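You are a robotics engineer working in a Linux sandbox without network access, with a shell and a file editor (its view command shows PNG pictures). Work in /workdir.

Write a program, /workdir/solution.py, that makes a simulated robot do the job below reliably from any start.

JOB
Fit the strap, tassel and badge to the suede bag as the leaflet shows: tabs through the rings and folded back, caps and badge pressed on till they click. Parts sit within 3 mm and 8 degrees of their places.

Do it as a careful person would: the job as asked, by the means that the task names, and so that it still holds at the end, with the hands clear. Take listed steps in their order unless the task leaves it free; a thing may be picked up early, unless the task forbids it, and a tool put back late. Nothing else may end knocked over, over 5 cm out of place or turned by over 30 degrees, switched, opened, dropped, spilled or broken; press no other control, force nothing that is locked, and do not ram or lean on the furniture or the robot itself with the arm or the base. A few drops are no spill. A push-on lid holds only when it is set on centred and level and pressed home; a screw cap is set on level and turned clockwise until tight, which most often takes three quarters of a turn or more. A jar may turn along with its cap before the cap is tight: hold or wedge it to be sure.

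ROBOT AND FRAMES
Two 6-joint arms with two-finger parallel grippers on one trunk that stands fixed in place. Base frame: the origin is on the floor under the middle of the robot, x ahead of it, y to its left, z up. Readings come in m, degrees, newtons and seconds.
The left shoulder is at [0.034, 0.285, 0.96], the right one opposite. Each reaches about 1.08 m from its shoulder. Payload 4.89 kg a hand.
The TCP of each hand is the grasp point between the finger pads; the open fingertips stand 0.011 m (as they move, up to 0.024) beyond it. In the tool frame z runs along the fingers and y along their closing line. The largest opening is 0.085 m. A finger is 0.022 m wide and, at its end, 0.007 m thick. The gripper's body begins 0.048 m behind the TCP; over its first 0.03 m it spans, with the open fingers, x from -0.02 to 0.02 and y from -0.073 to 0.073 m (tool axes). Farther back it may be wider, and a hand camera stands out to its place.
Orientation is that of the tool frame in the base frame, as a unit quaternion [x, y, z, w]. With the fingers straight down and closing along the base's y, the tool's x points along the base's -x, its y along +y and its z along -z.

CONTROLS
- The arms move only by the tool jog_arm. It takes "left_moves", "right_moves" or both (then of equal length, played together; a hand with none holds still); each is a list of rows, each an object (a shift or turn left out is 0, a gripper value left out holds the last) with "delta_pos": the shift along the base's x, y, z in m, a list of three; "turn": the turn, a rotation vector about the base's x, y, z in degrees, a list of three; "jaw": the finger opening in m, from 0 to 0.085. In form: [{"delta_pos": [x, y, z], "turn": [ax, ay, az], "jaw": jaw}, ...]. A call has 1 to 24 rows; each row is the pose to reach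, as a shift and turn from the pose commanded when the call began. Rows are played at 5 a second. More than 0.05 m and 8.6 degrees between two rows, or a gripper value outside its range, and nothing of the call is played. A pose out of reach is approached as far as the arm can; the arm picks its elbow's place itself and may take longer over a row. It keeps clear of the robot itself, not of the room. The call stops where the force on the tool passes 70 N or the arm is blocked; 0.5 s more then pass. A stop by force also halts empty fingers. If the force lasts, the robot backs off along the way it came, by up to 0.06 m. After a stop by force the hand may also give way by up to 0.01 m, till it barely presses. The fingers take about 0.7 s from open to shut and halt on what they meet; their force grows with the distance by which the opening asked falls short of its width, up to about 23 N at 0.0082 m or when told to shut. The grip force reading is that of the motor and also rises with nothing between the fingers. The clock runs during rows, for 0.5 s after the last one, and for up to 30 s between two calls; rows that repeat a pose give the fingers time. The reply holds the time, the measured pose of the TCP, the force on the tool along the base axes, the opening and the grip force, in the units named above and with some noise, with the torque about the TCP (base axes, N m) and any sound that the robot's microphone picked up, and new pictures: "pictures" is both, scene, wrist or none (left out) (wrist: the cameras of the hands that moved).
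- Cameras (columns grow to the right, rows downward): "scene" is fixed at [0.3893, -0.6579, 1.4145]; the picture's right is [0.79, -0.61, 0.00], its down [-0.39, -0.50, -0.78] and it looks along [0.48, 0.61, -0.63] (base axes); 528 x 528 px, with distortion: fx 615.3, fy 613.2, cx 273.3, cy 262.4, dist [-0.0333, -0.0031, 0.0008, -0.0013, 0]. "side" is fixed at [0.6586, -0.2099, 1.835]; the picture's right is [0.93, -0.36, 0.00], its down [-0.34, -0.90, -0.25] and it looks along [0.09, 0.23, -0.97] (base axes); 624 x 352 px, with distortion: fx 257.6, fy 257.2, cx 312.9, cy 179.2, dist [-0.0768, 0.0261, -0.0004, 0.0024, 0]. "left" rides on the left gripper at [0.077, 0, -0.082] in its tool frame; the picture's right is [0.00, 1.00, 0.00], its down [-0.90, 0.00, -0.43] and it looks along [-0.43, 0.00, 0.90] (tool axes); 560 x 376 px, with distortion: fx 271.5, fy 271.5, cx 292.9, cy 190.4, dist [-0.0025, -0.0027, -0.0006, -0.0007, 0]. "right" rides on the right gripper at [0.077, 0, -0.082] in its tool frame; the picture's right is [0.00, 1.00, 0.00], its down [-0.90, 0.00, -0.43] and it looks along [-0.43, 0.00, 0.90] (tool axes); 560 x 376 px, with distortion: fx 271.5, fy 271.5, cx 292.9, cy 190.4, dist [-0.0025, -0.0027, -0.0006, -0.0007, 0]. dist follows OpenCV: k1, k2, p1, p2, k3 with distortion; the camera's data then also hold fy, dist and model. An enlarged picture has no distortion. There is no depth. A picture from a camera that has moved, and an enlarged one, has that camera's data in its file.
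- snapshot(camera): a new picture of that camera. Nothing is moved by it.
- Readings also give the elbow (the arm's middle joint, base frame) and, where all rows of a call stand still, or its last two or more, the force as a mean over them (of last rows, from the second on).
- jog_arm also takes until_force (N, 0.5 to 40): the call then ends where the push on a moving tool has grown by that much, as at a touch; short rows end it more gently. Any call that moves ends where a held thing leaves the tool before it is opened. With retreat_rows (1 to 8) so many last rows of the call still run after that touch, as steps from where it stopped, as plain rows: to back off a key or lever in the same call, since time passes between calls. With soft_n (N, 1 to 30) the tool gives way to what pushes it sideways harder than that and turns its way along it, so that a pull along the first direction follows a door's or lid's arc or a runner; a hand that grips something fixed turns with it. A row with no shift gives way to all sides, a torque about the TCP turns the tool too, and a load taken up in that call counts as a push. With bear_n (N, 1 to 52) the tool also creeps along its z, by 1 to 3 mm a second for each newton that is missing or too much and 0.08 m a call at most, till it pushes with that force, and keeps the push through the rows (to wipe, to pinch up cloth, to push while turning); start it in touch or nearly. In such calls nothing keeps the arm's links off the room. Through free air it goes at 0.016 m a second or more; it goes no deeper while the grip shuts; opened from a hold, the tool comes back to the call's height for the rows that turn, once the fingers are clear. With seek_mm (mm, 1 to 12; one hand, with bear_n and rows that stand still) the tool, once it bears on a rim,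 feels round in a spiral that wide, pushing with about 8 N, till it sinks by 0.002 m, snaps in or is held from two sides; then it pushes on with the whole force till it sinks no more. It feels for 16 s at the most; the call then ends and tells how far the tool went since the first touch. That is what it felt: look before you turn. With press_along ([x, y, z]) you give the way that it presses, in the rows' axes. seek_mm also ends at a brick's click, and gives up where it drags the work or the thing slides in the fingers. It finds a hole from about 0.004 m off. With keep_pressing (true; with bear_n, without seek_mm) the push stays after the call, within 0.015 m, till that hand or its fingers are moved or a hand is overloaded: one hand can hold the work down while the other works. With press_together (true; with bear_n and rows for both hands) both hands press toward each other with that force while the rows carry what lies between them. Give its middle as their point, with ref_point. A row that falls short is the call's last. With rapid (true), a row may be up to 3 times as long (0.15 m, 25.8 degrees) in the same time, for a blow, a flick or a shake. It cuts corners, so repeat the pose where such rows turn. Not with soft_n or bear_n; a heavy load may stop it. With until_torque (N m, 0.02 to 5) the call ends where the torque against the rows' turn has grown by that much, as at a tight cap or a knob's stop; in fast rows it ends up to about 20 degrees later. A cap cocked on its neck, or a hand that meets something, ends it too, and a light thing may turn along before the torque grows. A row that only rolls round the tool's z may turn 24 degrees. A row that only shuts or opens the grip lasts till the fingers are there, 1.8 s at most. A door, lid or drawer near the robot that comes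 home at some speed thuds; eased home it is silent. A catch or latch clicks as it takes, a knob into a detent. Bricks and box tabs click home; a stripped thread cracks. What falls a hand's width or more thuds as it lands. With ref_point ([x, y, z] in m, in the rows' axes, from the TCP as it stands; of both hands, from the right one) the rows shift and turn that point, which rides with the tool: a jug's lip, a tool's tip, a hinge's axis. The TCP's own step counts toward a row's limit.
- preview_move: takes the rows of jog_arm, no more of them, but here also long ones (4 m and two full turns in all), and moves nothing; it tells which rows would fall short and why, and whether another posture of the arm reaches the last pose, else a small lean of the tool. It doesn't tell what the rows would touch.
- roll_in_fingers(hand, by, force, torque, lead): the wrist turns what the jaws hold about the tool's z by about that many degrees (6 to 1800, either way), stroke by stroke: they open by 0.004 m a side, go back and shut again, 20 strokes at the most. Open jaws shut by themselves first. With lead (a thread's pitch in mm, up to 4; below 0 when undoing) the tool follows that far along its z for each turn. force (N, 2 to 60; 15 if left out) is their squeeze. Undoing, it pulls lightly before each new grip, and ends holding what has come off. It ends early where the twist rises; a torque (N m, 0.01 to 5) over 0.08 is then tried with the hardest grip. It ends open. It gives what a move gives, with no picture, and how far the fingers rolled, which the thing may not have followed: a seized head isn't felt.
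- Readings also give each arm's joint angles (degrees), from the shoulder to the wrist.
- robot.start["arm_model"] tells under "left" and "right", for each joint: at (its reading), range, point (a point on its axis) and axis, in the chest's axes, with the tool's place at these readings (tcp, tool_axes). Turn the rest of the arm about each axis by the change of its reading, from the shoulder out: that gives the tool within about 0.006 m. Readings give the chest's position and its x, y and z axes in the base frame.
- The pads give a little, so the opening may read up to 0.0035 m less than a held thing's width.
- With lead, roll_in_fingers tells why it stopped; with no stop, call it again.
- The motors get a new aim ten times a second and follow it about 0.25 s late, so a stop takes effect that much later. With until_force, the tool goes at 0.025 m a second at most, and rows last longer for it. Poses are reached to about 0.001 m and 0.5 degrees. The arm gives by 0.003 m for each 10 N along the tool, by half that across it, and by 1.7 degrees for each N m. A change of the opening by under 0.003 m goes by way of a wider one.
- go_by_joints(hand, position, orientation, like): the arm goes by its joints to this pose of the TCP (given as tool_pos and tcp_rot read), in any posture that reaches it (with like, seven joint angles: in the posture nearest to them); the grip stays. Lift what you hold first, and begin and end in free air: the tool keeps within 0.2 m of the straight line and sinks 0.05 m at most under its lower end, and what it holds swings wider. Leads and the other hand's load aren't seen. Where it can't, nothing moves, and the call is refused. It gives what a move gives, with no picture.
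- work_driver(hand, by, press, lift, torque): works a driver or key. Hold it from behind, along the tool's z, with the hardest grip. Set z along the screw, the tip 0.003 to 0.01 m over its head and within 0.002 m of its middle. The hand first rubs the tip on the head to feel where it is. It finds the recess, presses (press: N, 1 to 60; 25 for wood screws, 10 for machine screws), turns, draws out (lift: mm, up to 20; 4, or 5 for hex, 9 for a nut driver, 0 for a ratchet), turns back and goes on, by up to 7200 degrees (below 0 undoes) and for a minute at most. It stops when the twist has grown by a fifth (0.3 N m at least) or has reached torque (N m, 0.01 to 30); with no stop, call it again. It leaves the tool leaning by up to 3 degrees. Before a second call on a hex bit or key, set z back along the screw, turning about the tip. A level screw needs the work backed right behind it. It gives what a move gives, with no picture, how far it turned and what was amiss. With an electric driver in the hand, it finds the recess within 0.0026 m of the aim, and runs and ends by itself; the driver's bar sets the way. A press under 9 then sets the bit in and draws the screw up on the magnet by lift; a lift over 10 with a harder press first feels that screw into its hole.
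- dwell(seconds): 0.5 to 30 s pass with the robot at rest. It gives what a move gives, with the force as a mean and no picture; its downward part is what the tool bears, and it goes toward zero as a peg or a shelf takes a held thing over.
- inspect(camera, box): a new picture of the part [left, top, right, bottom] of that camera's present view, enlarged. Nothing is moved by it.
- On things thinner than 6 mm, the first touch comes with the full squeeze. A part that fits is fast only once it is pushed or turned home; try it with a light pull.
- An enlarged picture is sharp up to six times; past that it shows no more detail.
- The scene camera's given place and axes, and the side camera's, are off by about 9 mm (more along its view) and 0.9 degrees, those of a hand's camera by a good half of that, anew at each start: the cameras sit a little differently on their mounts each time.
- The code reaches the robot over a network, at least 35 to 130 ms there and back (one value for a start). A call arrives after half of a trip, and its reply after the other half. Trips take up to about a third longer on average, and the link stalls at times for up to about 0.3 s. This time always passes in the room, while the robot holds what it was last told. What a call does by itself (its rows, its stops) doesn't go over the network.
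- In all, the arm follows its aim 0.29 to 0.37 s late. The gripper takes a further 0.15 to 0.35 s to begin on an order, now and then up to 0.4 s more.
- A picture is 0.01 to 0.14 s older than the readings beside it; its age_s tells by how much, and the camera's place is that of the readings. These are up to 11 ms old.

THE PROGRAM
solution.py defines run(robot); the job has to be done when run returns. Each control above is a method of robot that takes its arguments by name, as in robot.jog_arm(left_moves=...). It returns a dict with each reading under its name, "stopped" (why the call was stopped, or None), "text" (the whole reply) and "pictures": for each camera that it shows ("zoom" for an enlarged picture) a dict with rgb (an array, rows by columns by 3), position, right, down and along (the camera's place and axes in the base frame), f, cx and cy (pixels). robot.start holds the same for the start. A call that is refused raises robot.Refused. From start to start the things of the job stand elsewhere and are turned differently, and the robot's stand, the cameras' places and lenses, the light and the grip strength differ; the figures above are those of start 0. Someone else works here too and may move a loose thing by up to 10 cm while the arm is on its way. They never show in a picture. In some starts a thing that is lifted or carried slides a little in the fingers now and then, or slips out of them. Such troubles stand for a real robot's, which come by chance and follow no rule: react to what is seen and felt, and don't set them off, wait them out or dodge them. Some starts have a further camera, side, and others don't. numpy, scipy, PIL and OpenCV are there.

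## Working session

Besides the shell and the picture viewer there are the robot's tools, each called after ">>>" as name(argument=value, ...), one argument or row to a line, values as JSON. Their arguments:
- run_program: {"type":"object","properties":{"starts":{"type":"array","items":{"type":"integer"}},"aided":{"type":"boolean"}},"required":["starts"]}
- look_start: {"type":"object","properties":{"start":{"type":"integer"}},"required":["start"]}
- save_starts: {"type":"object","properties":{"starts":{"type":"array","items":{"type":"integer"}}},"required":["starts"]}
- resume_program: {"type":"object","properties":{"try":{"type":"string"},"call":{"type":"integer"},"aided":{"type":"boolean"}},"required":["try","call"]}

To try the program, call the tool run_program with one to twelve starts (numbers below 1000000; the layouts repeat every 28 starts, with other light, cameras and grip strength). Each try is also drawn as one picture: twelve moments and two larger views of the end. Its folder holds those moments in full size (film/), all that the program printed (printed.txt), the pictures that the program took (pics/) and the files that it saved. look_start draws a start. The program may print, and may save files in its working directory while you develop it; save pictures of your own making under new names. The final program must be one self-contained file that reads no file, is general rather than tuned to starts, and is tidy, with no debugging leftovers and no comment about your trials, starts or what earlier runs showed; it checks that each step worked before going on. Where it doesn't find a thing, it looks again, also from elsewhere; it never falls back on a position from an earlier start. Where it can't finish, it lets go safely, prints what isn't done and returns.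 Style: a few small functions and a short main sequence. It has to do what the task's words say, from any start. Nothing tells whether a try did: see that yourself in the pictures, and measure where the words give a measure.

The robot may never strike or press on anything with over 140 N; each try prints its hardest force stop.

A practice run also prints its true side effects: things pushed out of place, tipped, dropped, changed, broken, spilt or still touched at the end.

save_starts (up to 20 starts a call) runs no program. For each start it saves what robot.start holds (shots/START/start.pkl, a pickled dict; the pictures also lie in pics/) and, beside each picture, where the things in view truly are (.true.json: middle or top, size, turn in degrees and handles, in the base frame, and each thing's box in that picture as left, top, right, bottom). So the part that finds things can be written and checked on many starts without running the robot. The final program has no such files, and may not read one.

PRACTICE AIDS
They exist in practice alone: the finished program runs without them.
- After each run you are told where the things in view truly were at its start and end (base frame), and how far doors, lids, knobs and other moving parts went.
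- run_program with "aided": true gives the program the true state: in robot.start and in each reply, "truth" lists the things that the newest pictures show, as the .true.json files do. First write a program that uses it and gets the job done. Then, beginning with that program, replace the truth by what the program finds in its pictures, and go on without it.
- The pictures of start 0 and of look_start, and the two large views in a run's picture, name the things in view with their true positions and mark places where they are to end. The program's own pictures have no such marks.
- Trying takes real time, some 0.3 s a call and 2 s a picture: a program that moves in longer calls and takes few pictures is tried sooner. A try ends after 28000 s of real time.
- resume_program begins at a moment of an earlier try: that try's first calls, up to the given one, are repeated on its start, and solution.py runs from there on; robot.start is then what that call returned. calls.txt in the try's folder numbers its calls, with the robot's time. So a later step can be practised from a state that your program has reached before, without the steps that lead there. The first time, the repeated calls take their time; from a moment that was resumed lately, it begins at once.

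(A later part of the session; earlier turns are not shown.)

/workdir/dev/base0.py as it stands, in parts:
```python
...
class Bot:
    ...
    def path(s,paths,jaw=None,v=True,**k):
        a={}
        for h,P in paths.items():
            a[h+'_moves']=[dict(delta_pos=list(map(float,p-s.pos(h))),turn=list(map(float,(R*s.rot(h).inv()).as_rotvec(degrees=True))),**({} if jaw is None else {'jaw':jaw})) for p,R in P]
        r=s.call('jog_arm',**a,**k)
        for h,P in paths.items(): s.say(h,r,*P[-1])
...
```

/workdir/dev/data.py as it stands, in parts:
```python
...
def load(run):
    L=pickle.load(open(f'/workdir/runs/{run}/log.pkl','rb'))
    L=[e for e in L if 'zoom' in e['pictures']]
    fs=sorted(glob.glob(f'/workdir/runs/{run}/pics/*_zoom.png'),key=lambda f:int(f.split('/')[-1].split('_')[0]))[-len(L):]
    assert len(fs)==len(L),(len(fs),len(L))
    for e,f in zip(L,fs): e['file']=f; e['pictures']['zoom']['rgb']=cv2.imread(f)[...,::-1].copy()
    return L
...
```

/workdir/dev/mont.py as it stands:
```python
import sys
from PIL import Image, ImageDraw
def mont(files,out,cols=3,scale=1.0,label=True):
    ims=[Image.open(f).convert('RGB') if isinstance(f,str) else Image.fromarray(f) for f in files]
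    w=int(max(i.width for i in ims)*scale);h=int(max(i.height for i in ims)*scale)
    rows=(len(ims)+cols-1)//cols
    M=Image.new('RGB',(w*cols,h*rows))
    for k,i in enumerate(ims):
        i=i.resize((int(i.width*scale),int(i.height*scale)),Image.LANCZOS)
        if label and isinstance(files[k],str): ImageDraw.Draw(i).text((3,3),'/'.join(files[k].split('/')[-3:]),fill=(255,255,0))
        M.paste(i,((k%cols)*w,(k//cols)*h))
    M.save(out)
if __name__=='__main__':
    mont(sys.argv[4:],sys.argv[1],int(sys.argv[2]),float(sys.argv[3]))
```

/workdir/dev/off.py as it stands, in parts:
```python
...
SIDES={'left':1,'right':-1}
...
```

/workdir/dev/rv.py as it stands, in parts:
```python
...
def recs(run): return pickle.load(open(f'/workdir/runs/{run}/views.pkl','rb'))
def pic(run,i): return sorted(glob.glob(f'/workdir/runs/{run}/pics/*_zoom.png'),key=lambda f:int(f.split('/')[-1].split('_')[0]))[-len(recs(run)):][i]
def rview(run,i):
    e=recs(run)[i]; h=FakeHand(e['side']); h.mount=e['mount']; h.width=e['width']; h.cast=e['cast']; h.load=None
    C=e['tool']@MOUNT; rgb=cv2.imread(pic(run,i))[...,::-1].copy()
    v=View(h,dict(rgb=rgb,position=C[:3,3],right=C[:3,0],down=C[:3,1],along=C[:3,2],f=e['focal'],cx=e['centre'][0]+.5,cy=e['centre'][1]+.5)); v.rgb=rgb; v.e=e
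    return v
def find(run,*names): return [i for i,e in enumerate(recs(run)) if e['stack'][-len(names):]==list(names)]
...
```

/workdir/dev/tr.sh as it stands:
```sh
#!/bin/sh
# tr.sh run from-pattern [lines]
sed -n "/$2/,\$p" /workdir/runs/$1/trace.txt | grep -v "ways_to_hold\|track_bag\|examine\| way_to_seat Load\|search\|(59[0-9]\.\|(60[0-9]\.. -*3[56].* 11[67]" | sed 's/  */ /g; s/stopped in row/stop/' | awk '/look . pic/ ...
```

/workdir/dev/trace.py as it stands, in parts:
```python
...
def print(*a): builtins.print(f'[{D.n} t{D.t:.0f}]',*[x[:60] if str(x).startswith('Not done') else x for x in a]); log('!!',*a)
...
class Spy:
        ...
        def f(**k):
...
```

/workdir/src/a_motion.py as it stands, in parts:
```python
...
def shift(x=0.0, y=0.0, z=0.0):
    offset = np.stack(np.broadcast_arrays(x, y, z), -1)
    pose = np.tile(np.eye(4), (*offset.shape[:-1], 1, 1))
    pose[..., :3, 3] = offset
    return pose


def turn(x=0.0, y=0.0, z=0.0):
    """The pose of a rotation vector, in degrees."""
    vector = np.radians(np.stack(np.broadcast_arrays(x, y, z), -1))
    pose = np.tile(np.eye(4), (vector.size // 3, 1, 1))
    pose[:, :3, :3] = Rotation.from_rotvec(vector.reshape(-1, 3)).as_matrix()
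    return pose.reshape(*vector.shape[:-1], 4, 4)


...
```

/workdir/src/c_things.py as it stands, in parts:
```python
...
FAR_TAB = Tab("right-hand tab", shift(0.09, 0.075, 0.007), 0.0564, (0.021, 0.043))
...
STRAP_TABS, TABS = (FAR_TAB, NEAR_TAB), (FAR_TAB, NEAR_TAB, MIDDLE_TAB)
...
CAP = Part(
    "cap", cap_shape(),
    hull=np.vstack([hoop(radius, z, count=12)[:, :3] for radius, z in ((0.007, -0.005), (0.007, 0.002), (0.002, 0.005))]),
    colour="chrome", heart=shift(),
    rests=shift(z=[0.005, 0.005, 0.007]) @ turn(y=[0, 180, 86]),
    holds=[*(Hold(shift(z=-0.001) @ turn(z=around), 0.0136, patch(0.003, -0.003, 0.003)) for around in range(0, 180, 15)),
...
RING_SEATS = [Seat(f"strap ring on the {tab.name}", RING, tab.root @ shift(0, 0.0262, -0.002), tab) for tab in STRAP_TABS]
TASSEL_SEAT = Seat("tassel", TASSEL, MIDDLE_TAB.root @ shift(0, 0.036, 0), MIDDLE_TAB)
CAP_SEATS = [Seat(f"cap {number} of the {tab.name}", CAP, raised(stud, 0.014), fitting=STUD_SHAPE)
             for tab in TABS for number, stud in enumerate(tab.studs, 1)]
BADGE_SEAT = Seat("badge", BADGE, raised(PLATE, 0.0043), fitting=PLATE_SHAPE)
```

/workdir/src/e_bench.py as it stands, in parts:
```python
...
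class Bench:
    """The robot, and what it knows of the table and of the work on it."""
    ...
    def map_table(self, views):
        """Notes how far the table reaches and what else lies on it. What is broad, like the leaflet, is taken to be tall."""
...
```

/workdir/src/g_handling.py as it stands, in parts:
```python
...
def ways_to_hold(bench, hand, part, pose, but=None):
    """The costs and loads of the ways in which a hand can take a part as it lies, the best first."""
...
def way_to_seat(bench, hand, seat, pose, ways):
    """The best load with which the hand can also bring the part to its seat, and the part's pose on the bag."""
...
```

```bash
cd /workdir; ls runs/019_start13/film | tail -4; grep -B12 "read_strap" runs/019_start13/trace.txt | grep "pic\|read_strap\|follow" | sed 's/.*pic /p/; s/.*follow_strap//; s/n=35//; s/.*read_strap.*tab/=>/' | tr '\n' ' '; sh dev/tr.sh 019_start13 "hang the other" 300 190 | grep -v "TRUE d\|follow_str\| \. l" | head -36
```

```text
08_760s.png
09_937s.png
10_1097s.png
11_1280s.png
p18 p19 p20 p21 p22  0.065  right 129  0.577  left- -131  0.206  right 79  0.591  left- -117 => -105 TRUE L p27 p28 p29 p30 p31  0.537  right 381  0.539  right 373  0.543  right 364  0.542  right 368 => 380 TRUE R p35 p36 p37 p38 p39  0.511  right 262  0.524  right 243  0.514  right 261  0.508  right 224 => 210 TRUE R p44 p45 p46 p47 p48  0.414  right 33  0.573  right 3  0.609  right 7  0.423  right 78 => None TRUE R p52 p53 p54 p55  0.488  left- 259  0.516  left- 345  0.525  left- 369  0.485  left- -102 => 372 TRUE L p89 p90 p91 p92 p93  0.481  left- 304  0.461  left- 288  0.472  left- 301  0.461  left- 304 => 390 TRUE L p98 p99 p100 p101 p102  0.467  left- 136  0.461  left- 166  0.451  left- 153  0.466  left- 151 => 174 TRUE L 64 t112 =====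 hang the other strap ring
64 t112 > thread strap ring on the right-hand tab strap ring on the left-hand tab
75 t132 read_strap strap ring on the right-hand tab 380 TRUE R
75 t132 way_to_seat 
75 t132 way_to_right Load[(0.0 15.0 19.6) z[-0. -0. -1.] x[ 0. 1. -0.] w0.024] (622.0 248.0 748.2)y-89.9t10 
75 t132 > take left (612.9 192.9 745.0)y-139.9t0 Load[(0.0 15.0 19.6) z[-0. -0. -1.] x[ 0. 1. -0.] w0.024]
84 t151 > put_down left (622.0 248.0 748.2)y-89.9t10
103 t185 read_strap strap ring on the right-hand tab 210 TRUE R
103 t185 way_to_seat 
103 t185 way_to_right Load[(0.0 -2.0 -16.1) z[0. 0.88 0.48] x[ 0. 0.5 -0.9] w0.024] (684.0 384.0 773.7)y-208.8t70 
103 t185 > take left (685.4 324.5 746.1)y-178.8t179 Load[(0.0 -2.0 -16.1) z[0. 0.88 0.48] x[ 0. 0.5 -0.9] w0.024]
109 t197 > put_down left (684.0 384.0 773.7)y-208.8t70
129 t230 read_strap strap ring on the right-hand tab None TRUE R
129 t230 > take left (672.2 383.2 745.0)y-234.4t0 Load[(0.0 15.0 19.6) z[-0. 0. -1.] x[ 0. -1. -0.] w0.024]
p50 140 t257 measure_fold 0.000 TRUE right lea 0.0; middle le -0.6; left leat 51.4
p51 149 t272 seat_error (1.5 -0.3 0.0)y2.0t2 TRUE ring (-98.4 93.7 5.0)y25t12; ring (91.7 101.4 5.0)y2t9; right lea 49.2; middle le -0.6; left leat 51.5
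149 t272 ===== untwist the strap
p52 151 t274 seat_error (-8.2 -7.6 -0.0)y26.3t10 TRUE ring (-98.6 93.6 5.0)y25t12; ring (91.5 102.3 5.0)y2t9; left leat 51.5; middle le -0.6; right lea 49.2
157 t284 read_strap strap ring on the left-hand tab 372 TRUE L
157 t284 > thread strap ring on the left-hand tab
214 t366 read_strap strap ring on the left-hand tab 390 TRUE L
214 t366 way_to_seat 
214 t366 way_to_right Load[(-0.0 17.2 23.5) z[ 0. -0.09 -1. ] x[-0. -1. 0.1] w0.024] (614.0 64.0 749.8)y-200.5t20 
214 t366 > take right (654.4 -7.4 799.5)y29.5t9 Load[(-0.0 17.2 23.5) z[ 0. -0.09 -1. ] x[-0. -1. 0.1] w0.024]
p94 221 t382 . r (649.1 9.3 821.7) F [-0.5, 0.5, 0.7] w 0.0244
221 t382 > put_down right (614.0 64.0 749.8)y-200.5t20
225 t394 . r (600.9 51.0 773.5) F [-0.5, 0.3, 1.0] w 0.0244 stop 2 (right hand): F
241 t418 read_strap strap ring on the left-hand tab 174 TRUE L
241 t418 > take right (608.1 75.5 745.0)y-194.0t2 Load[(-0.0 15.8 19.6) z[-0. -0.04 -1. ] x[ 0. 1. -0.] w0.024]
p103 247 t430 . r (604.7 61.7 765.4) F [-0.9, 0.1, -0.7] w 0.024
p104 251 t438 measure_fold -10.000 TRUE left leat -10.2; middle le -0.6; right lea 49.6
p105 264 t462 seat_error (1.9 0.6 0.0)y-8.2t2 TRUE ring (-88.5 100.7 5.0)y-9t0; ring (93.5 100.2 6.0)y-8t8; left leat 46.0; middle le -0.6; right lea 49.8
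264 t462 ===== fold the right-hand tab
264 t462 > fold strap ring on the right-hand tab
p106 266 t464 measure_fold 49.000 TRUE right lea 49.8; middle le -0.6; left leat 46.0
266 t464 seat_error (3.7 -1.6 0.0)y-8.3t2 TRUE ring (-88.2 100.7 5.0)y-9t0; ring (93.8 99.3 6.0)y-8t8; right lea 49.8; middle le -0.6; left leat 46.0
```

```bash
cd /workdir; python - <<'E'
import sys; sys.path.insert(0,'dev')
from rv import *
r='019_start13'
mont([pic(r,i) for i in (21,30,38,47,54,101)]+[cv2.imread(f'runs/{r}/film/11_1280s.png')[...,::-1][:376,:560].copy(),pic(r,123),pic(r,124)],'v/a.png',3,1.1)
E
```

```text
(no output)
```

View /workdir/v/a.png

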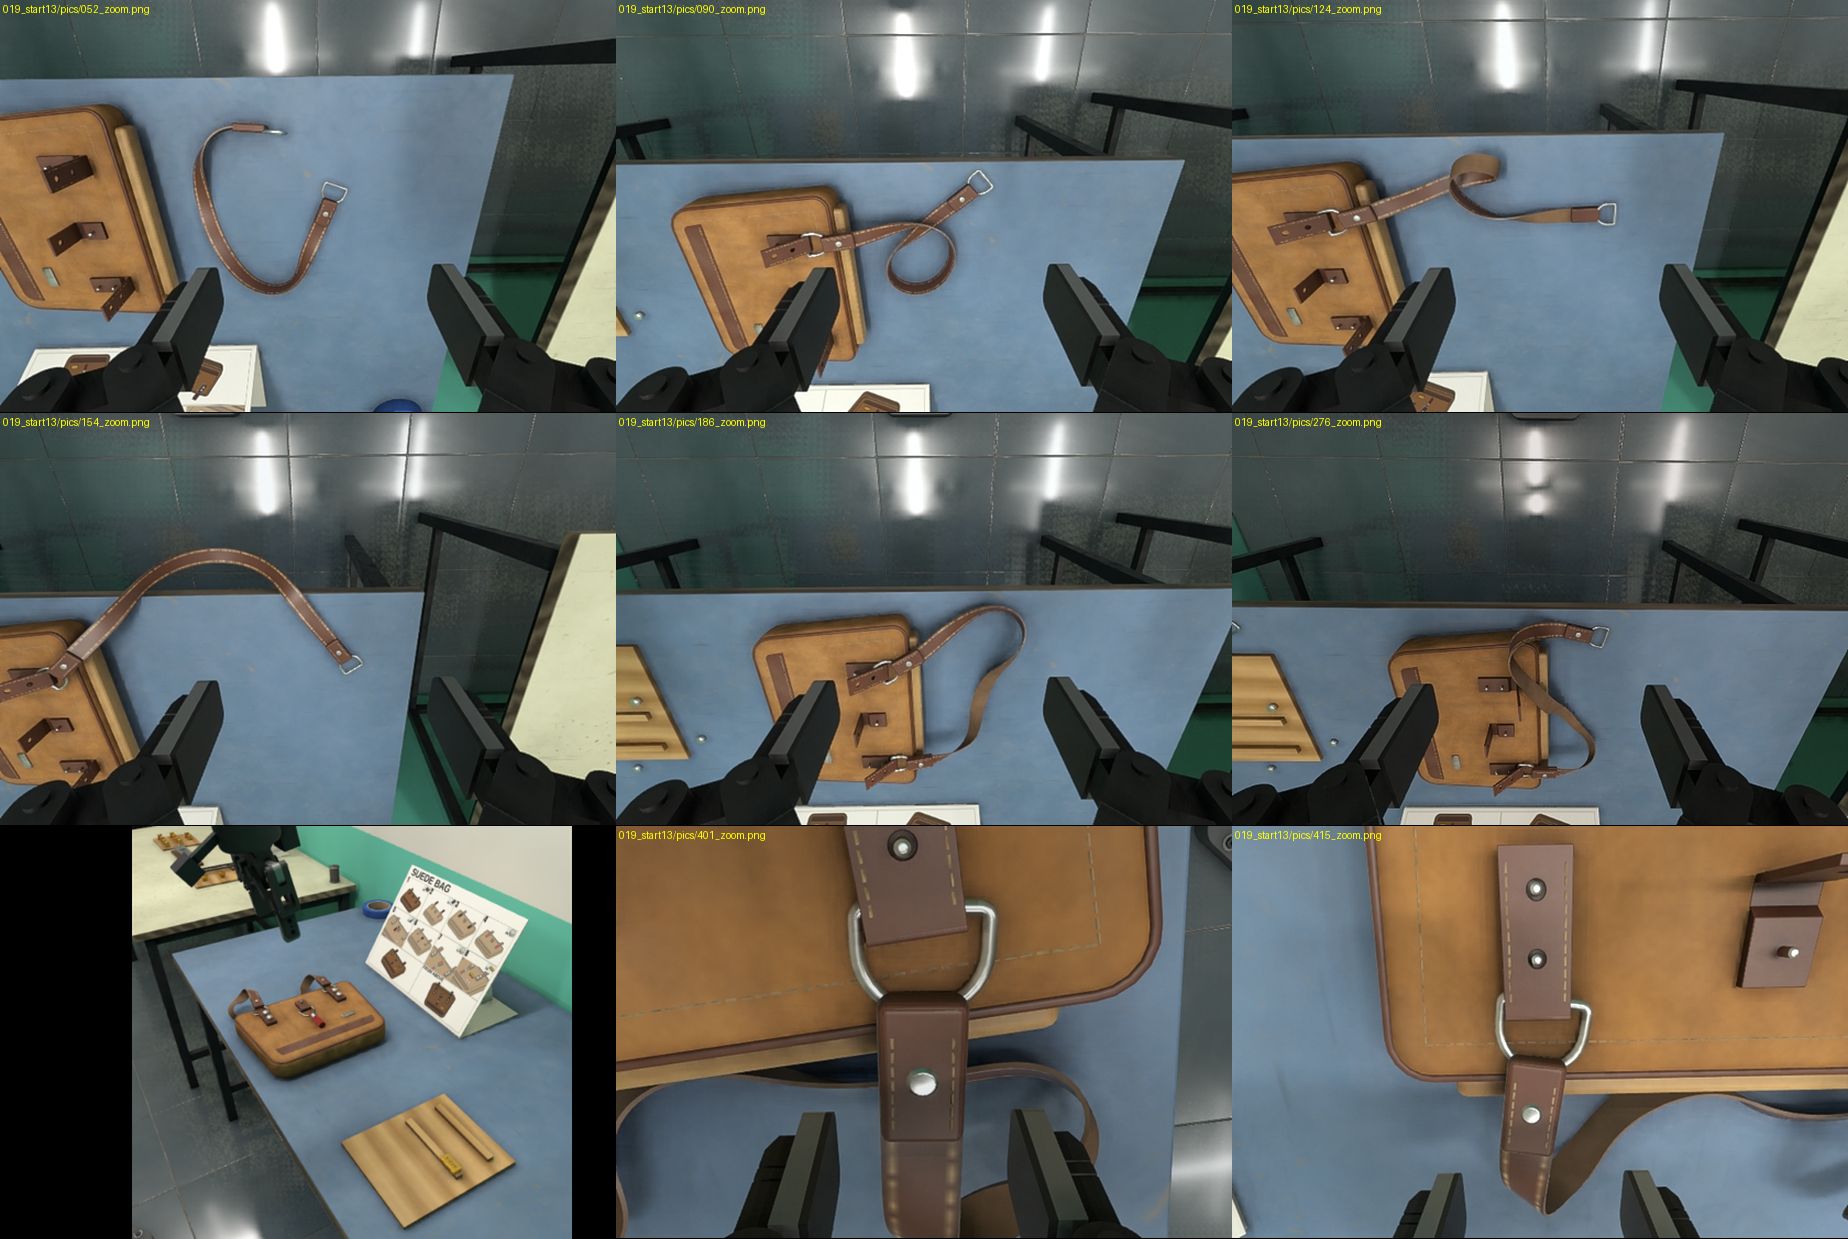

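```bash
cd /workdir
for s in 4 12; do sh dev/tr.sh 019_start$s "hang one" 40 150 | grep -v "follow_str\| \. l\|> thread\|measure_f" | head -19; done
```

```text
29 t56 ===== hang one strap ring
p13 p14 32 t58 fit_lying 0.347 (668.0 405.7 752.7)y-20.7t105 TRUE d(-5.0 -2.7 3.3)y120.0t98
p15 33 t58 fit_lying 0.436 (814.3 606.9 745.0)y-218.9t0 TRUE d(-3.3 0.1 -0.0)y141.0t0
p16 35 t63 fit_lying 0.582 (811.1 606.6 745.0)y-219.0t0 TRUE d(-0.1 0.4 0.0)y141.0t0
41 t74 read_strap strap ring on the left-hand tab 71 TRUE L
41 t74 > take left (811.1 606.6 745.0)y-219.0t0 Load[(0.0 15.0 19.6) z[-0. -0. -1.] x[ 0. 1. -0.] w0.024]
52 t97 check_grip TRUE d(0.1 -0.0 1.0)y-9.0t0
p22 63 t118 seat_error (-1.1 -1.6 0.0)y-0.0t2 TRUE ring (-90.5 99.6 7.0)y-1t12; left leat 47.8; middle le -0.3; right lea 0.0
63 t118 ===== hang the other strap ring
p23 p24 66 t121 fit_lying 0.429 (653.5 406.5 752.9)y-33.3t131 TRUE d(-1.5 -0.5 0.1)y147.0t130
p25 68 t125 fit_lying 0.410 (652.9 407.3 751.1)y-32.3t132 TRUE d(-0.9 -1.3 1.9)y147.0t130
p26 70 t129 fit_lying 0.357 (652.5 407.0 752.1)y-32.6t132 TRUE d(-0.5 -1.0 0.9)y147.0t130
76 t140 read_strap strap ring on the right-hand tab None TRUE R
76 t140 !! hang the other strap ring: the fingers cannot get at the strap ring
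76 t140 > let_go 
p30 p31 81 t149 survey (755.7 68.4 796.0)y-9.7t0TRUE bag (0.3 5.7 -21.0)y1t0
p32 p33 84 t153 fit_lying 0.409 (651.4 406.5 753.9)y-32.9t131 TRUE d(0.6 -0.5 -0.9)y147.0t130
p34 86 t155 fit_lying 0.360 (652.8 406.7 751.3)y-32.2t131 TRUE d(-0.8 -0.7 1.7)y147.0t130
p35 88 t158 fit_lying 0.327 (652.2 406.6 752.7)y-32.4t131 TRUE d(-0.2 -0.6 0.3)y147.0t130
40 t86 ===== hang one strap ring
p16 p17 43 t88 fit_lying 0.575 (788.5 461.2 745.0)y-115.8t0 TRUE d(-0.5 -2.2 -0.0)y-117.0t0
p18 44 t88 fit_lying 0.443 (696.9 255.1 745.0)y-101.5t0 TRUE d(-1.9 -1.1 -0.0)y-101.0t0
p19 46 t94 fit_lying 0.548 (787.6 459.7 745.0)y-116.6t0 TRUE d(0.4 -0.7 -0.0)y-117.0t0
52 t105 read_strap strap ring on the left-hand tab 3 TRUE L
52 t105 > take left (787.6 459.7 745.0)y-116.6t0 Load[(0.0 15.0 19.6) z[ 0. 0. -1.] x[-0. -1. -0.] w0.024]
62 t125 check_grip TRUE d(-0.0 -0.3 -0.4)y-9.0t1
p25 71 t140 seat_error (1.2 -0.7 0.0)y2.6t2 TRUE ring (-89.0 100.9 4.0)y2t11; ring (-51.9 163.2 -51.0)y-80t0; left leat 50.5; middle le -0.6; right le
71 t140 ===== hang the other strap ring
p26 p27 74 t144 fit_lying 0.254 (774.7 363.2 756.0)y-269.1t90 TRUE d(-79.7 -112.2 -11.0)y-89.0t0
p28 75 t144 fit_lying 0.266 (753.0 363.4 756.0)y-257.2t90 TRUE d(-58.0 -112.4 -11.0)y-89.0t0
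p29 76 t144 fit_lying 0.220 (706.4 256.0 753.0)y-89.2t135 TRUE d(-11.4 -5.0 -8.0)y-89.0t0
p30 77 t144 fit_lying 0.216 (669.6 238.4 757.1)y-203.7t73 TRUE d(25.4 12.6 -12.1)y-89.0t0
p31 79 t150 fit_lying 0.256 (770.7 364.6 756.0)y-259.6t90 TRUE d(-75.7 -113.6 -11.0)y-89.0t0
p32 81 t154 fit_lying 0.174 (770.0 362.7 756.0)y-260.8t90 TRUE d(-75.0 -111.7 -11.0)y-89.0t0
p33 p34 84 t158 fit_lying 0.257 (661.5 247.6 756.0)y-193.9t90 TRUE d(33.5 3.4 -11.0)y-89.0t0
p35 85 t158 fit_lying 0.492 (695.5 251.4 745.0)y-86.6t0 TRUE d(-0.5 -0.4 -0.0)y-89.0t0
p36 87 t163 fit_lying 0.290 (695.8 251.7 745.0)y-88.6t0 TRUE d(-0.8 -0.7 0.0)y-89.0t0
p37 89 t166 fit_lying 0.316 (696.3 251.6 744.5)y-88.5t6 TRUE d(-1.3 -0.6 0.5)y-89.0t0
```

```bash
cd /workdir; sh dev/tr.sh 019_start4 "t169" 400 170 | grep "take\|put_down\|way_to\|!!\|read_str" | head; sh dev/tr.sh 019_start12 "t178" 400 170 | grep "take\|put_down\|way_to\|!!\|read_str" | head -5; python dev/rv.py 3 1.1 019_start4:25,28,23 019_start12:26,36,39
```

```text
94 t169 read_strap strap ring on the right-hand tab None TRUE R
94 t169 !! hang the other strap ring: the fingers cannot get at the strap ring
112 t198 read_strap strap ring on the right-hand tab 268 TRUE R
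112 t198 way_to_seat 
112 t198 way_to_right Load[(22.1 19.7 0.0) z[-1. 0.01 0. ] x[-0. -1. 0.] w0.011] (672.0 322.0 757.6)y-223.2t40 
112 t198 > take left (652.1 406.3 754.3)y-33.2t127 Load[(22.1 19.7 0.0) z[-1. 0.01 0. ] x[-0. -1. 0.] w0.011]
118 t213 > put_down left (672.0 322.0 757.6)y-223.2t40
185 t326 read_strap strap ring on the right-hand tab None TRUE L
185 t326 !! hang the other strap ring: the fingers cannot get at the strap ring
269 t449 !! hang the other strap ring: no loose strap ring is to be seen
95 t178 read_strap strap ring on the right-hand tab -152 TRUE R
95 t178 !! hang the other strap ring: the fingers cannot get at the strap ring
118 t212 read_strap strap ring on the right-hand tab -144 TRUE R
118 t212 > take left (695.8 251.1 745.0)y-88.0t3 Load[(-0.0 25.3 20.5) z[-0. -0.29 -0.96] x[-0. -1. 0.3] w0.024]
148 t265 read_strap strap ring on the left-hand tab 1 TRUE L
```

View /workdir/v/a.png

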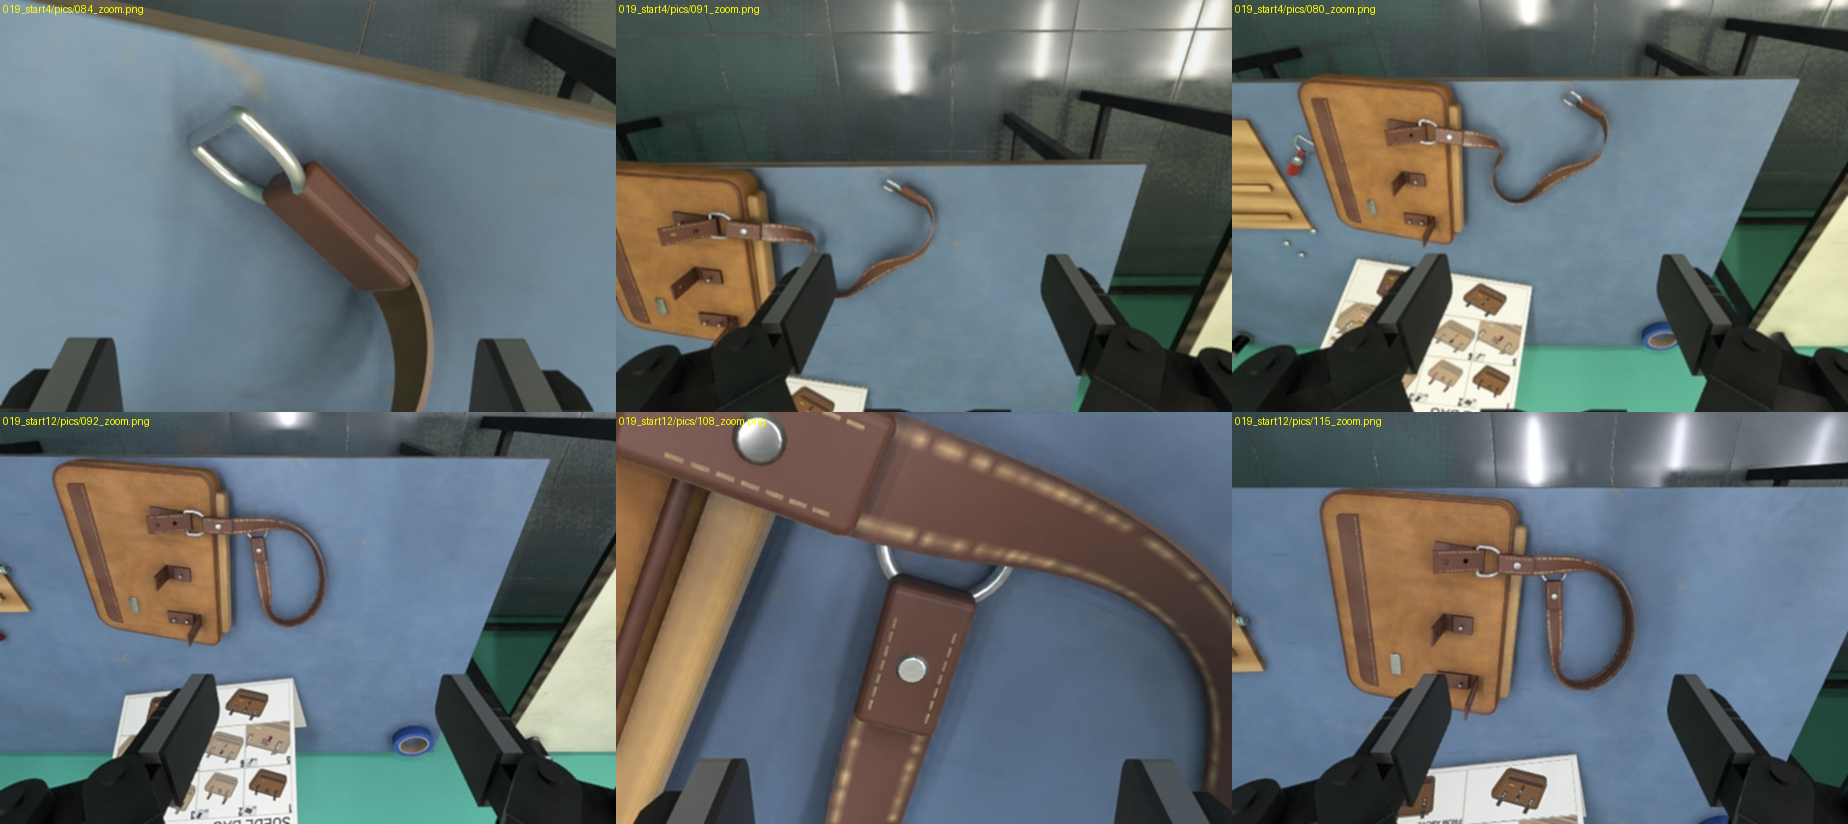

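```bash
cd /workdir/dev && cat > fb.py <<'E'
# offline bench at picture i of a traced run
from rv import *
def fbench(run,i):
    R=recs(run); e=R[i]
    st=[pickle.load(open(f,'rb')) for f in sorted(glob.glob(f'/workdir/runs/{run}/state*.pkl'),key=lambda f:int(f.split('state')[-1][:-4])) if int(f.split('state')[-1][:-4])<=e['n']][-1]
    class Rb: start={'pictures':{s:st['hands'][s][3] for s in SIDES},**{s+k:v for s in SIDES for k,v in (('_tool_pos',[.6,0,1]),('_tcp_rot',[0,1,0,0]),('_width',.085))}}
    b=Bench(Rb)
    for h in b.body.hands:
        h.mount,h.cast,h.offset,_=st['hands'][h.side]; h.pose=e['tool'] if h.side==e['side'] else h.rest
    sv=[k for k in find(run,'survey') if k<=i][-2:]
    b.bag,b.board=R[sv[-1]+1]['bag'],R[sv[-1]+1]['board']; b.map_table([rview(run,k) for k in sv])
    b.bag,b.board=e['bag'],e['board']; b.folds=dict(zip(TABS,st['folds']))
    b.filled={s for s in (*RING_SEATS,*CAP_SEATS,TASSEL_SEAT,BADGE_SEAT) if s.name in st['filled']}
    return b
E
cat > a7.py <<'E'
from fb import *
b=fbench('019_start2',55); h=b.body.right; P=shift(.7776,-.5095,.754)@turn(z=-228.2)
ways=ways_to_hold(b,h,CAP,P); print(len(ways),list(b.folds.values()))
print(way_to_seat(b,h,CAP_SEATS[0],P,ways)[0] is None)
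b.folds[FAR_TAB]=90; print(way_to_seat(b,h,CAP_SEATS[0],P,ways)[0] is None)
E
python a7.py; cd ..; grep -A4 "pic 29$\|pic 38$" runs/019_start4/trace.txt | grep follow | sed 's/.*follow_strap//' | tr '\n' ' '; grep -B4 "no longer" runs/019_start{6,13}/trace.txt | grep "take\|search\|pic" | sed 's/.*txt//; s/  */ /g' | cut -c1-150; sh dev/tr.sh 019_start12 "press on the cap of" 70 120 | grep "fit_lying 0.[3-9]\|!!\|take" | head -8
```

```text
1917 [np.float64(86.0), np.float64(89.0), 0.0]
True
False
 0.327 n=35 right 278  0.222 n=35 right 316  0.264 n=35 right 330  0.321 n=35 right 337  0.315 n=35 right 288  0.279 n=35 right 352  0.332 n=35 right 358  0.247 n=35 right 231 -456 t683 > take right (811.4 -580.6 761.5)y-76.7t0 Load[(0.0 0.0 21.0) z[ 0. 0. -1.] x[-1. -0. -0.] w0.018]
-458 t686 look r pic 123
-458 t686 search 0.17 (811.6 -581.2 761.5)y-77.2t0
-468 t698 > take right (811.3 -580.9 761.5)y-76.6t0 Load[(-0.0 0.0 21.0) z[ 0. -0. -1.] x[-1. 0. -0.] w0.018]
-470 t701 look r pic 129
-470 t701 search 0.17 (811.5 -581.2 761.5)y-77.2t0
-413 t655 > take right (769.5 -664.6 745.0)y-89.5t0 Load[(-0.0 0.0 20.1) z[-0. 0. -1.] x[ 1. -0. -0.] w0.0136]
-415 t658 look r pic 139
-415 t658 search 0.00 (768.6 -667.5 745.0)y-89.5t0
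p126 p127 400 t648 fit_lying 0.374 (746.3 -208.1 747.0)y-78.4t86 TRUE d(0.7 -0.9 0.0)y-158.0t85
p130 p131 406 t655 fit_lying 0.513 (818.3 106.1 801.0)y-159.5t0 TRUE d(-3.3 -7.1 9.0)y53.0t0
p132 408 t659 fit_lying 0.339 (819.9 100.3 801.0)y-8.8t180 TRUE d(-4.9 -1.3 9.0)y53.0t0
p148 p149 430 t678 fit_lying 0.577 (827.6 117.0 801.0)y-232.6t0 TRUE d(-8.6 4.0 9.0)y167.0t0
p150 432 t683 fit_lying 0.373 (821.7 120.9 801.0)y88.1t180 TRUE d(-2.7 0.1 9.0)y167.0t0
p166 p167 453 t700 fit_lying 0.483 (817.2 95.7 801.0)y56.5t180 TRUE d(-2.2 3.3 9.0)y53.0t0
p168 455 t704 fit_lying 0.334 (818.0 98.5 801.0)y-88.5t180 TRUE d(-3.0 0.5 9.0)y53.0t0
457 t707 !! press on the cap of the middle tab: no loose cap is to be seen
```

```bash
cd /workdir; sh dev/tr.sh 019_start12 "^400 t648" 5 120; python dev/rv.py 3 1.0 019_start6:123 019_start13:139 019_start12:128
```

```text
p127 400 t648 fit_lying 0.374 (746.3 -208.1 747.0)y-78.4t86 TRUE d(0.7 -0.9 0.0)y-158.0t85
p128 401 t648 fit_lying 0.134 (791.3 -419.4 747.0)y-84.5t86 TRUE d(-44.3 210.4 -0.0)y-158.0t85
p129 403 t652 fit_lying 0.179 (745.2 -207.5 745.0)y-266.7t180 TRUE d(1.8 -1.5 2.0)y-158.0t85
p130 p131 406 t655 fit_lying 0.513 (818.3 106.1 801.0)y-159.5t0 TRUE d(-3.3 -7.1 9.0)y53.0t0
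p132 408 t659 fit_lying 0.339 (819.9 100.3 801.0)y-8.8t180 TRUE d(-4.9 -1.3 9.0)y53.0t0
```

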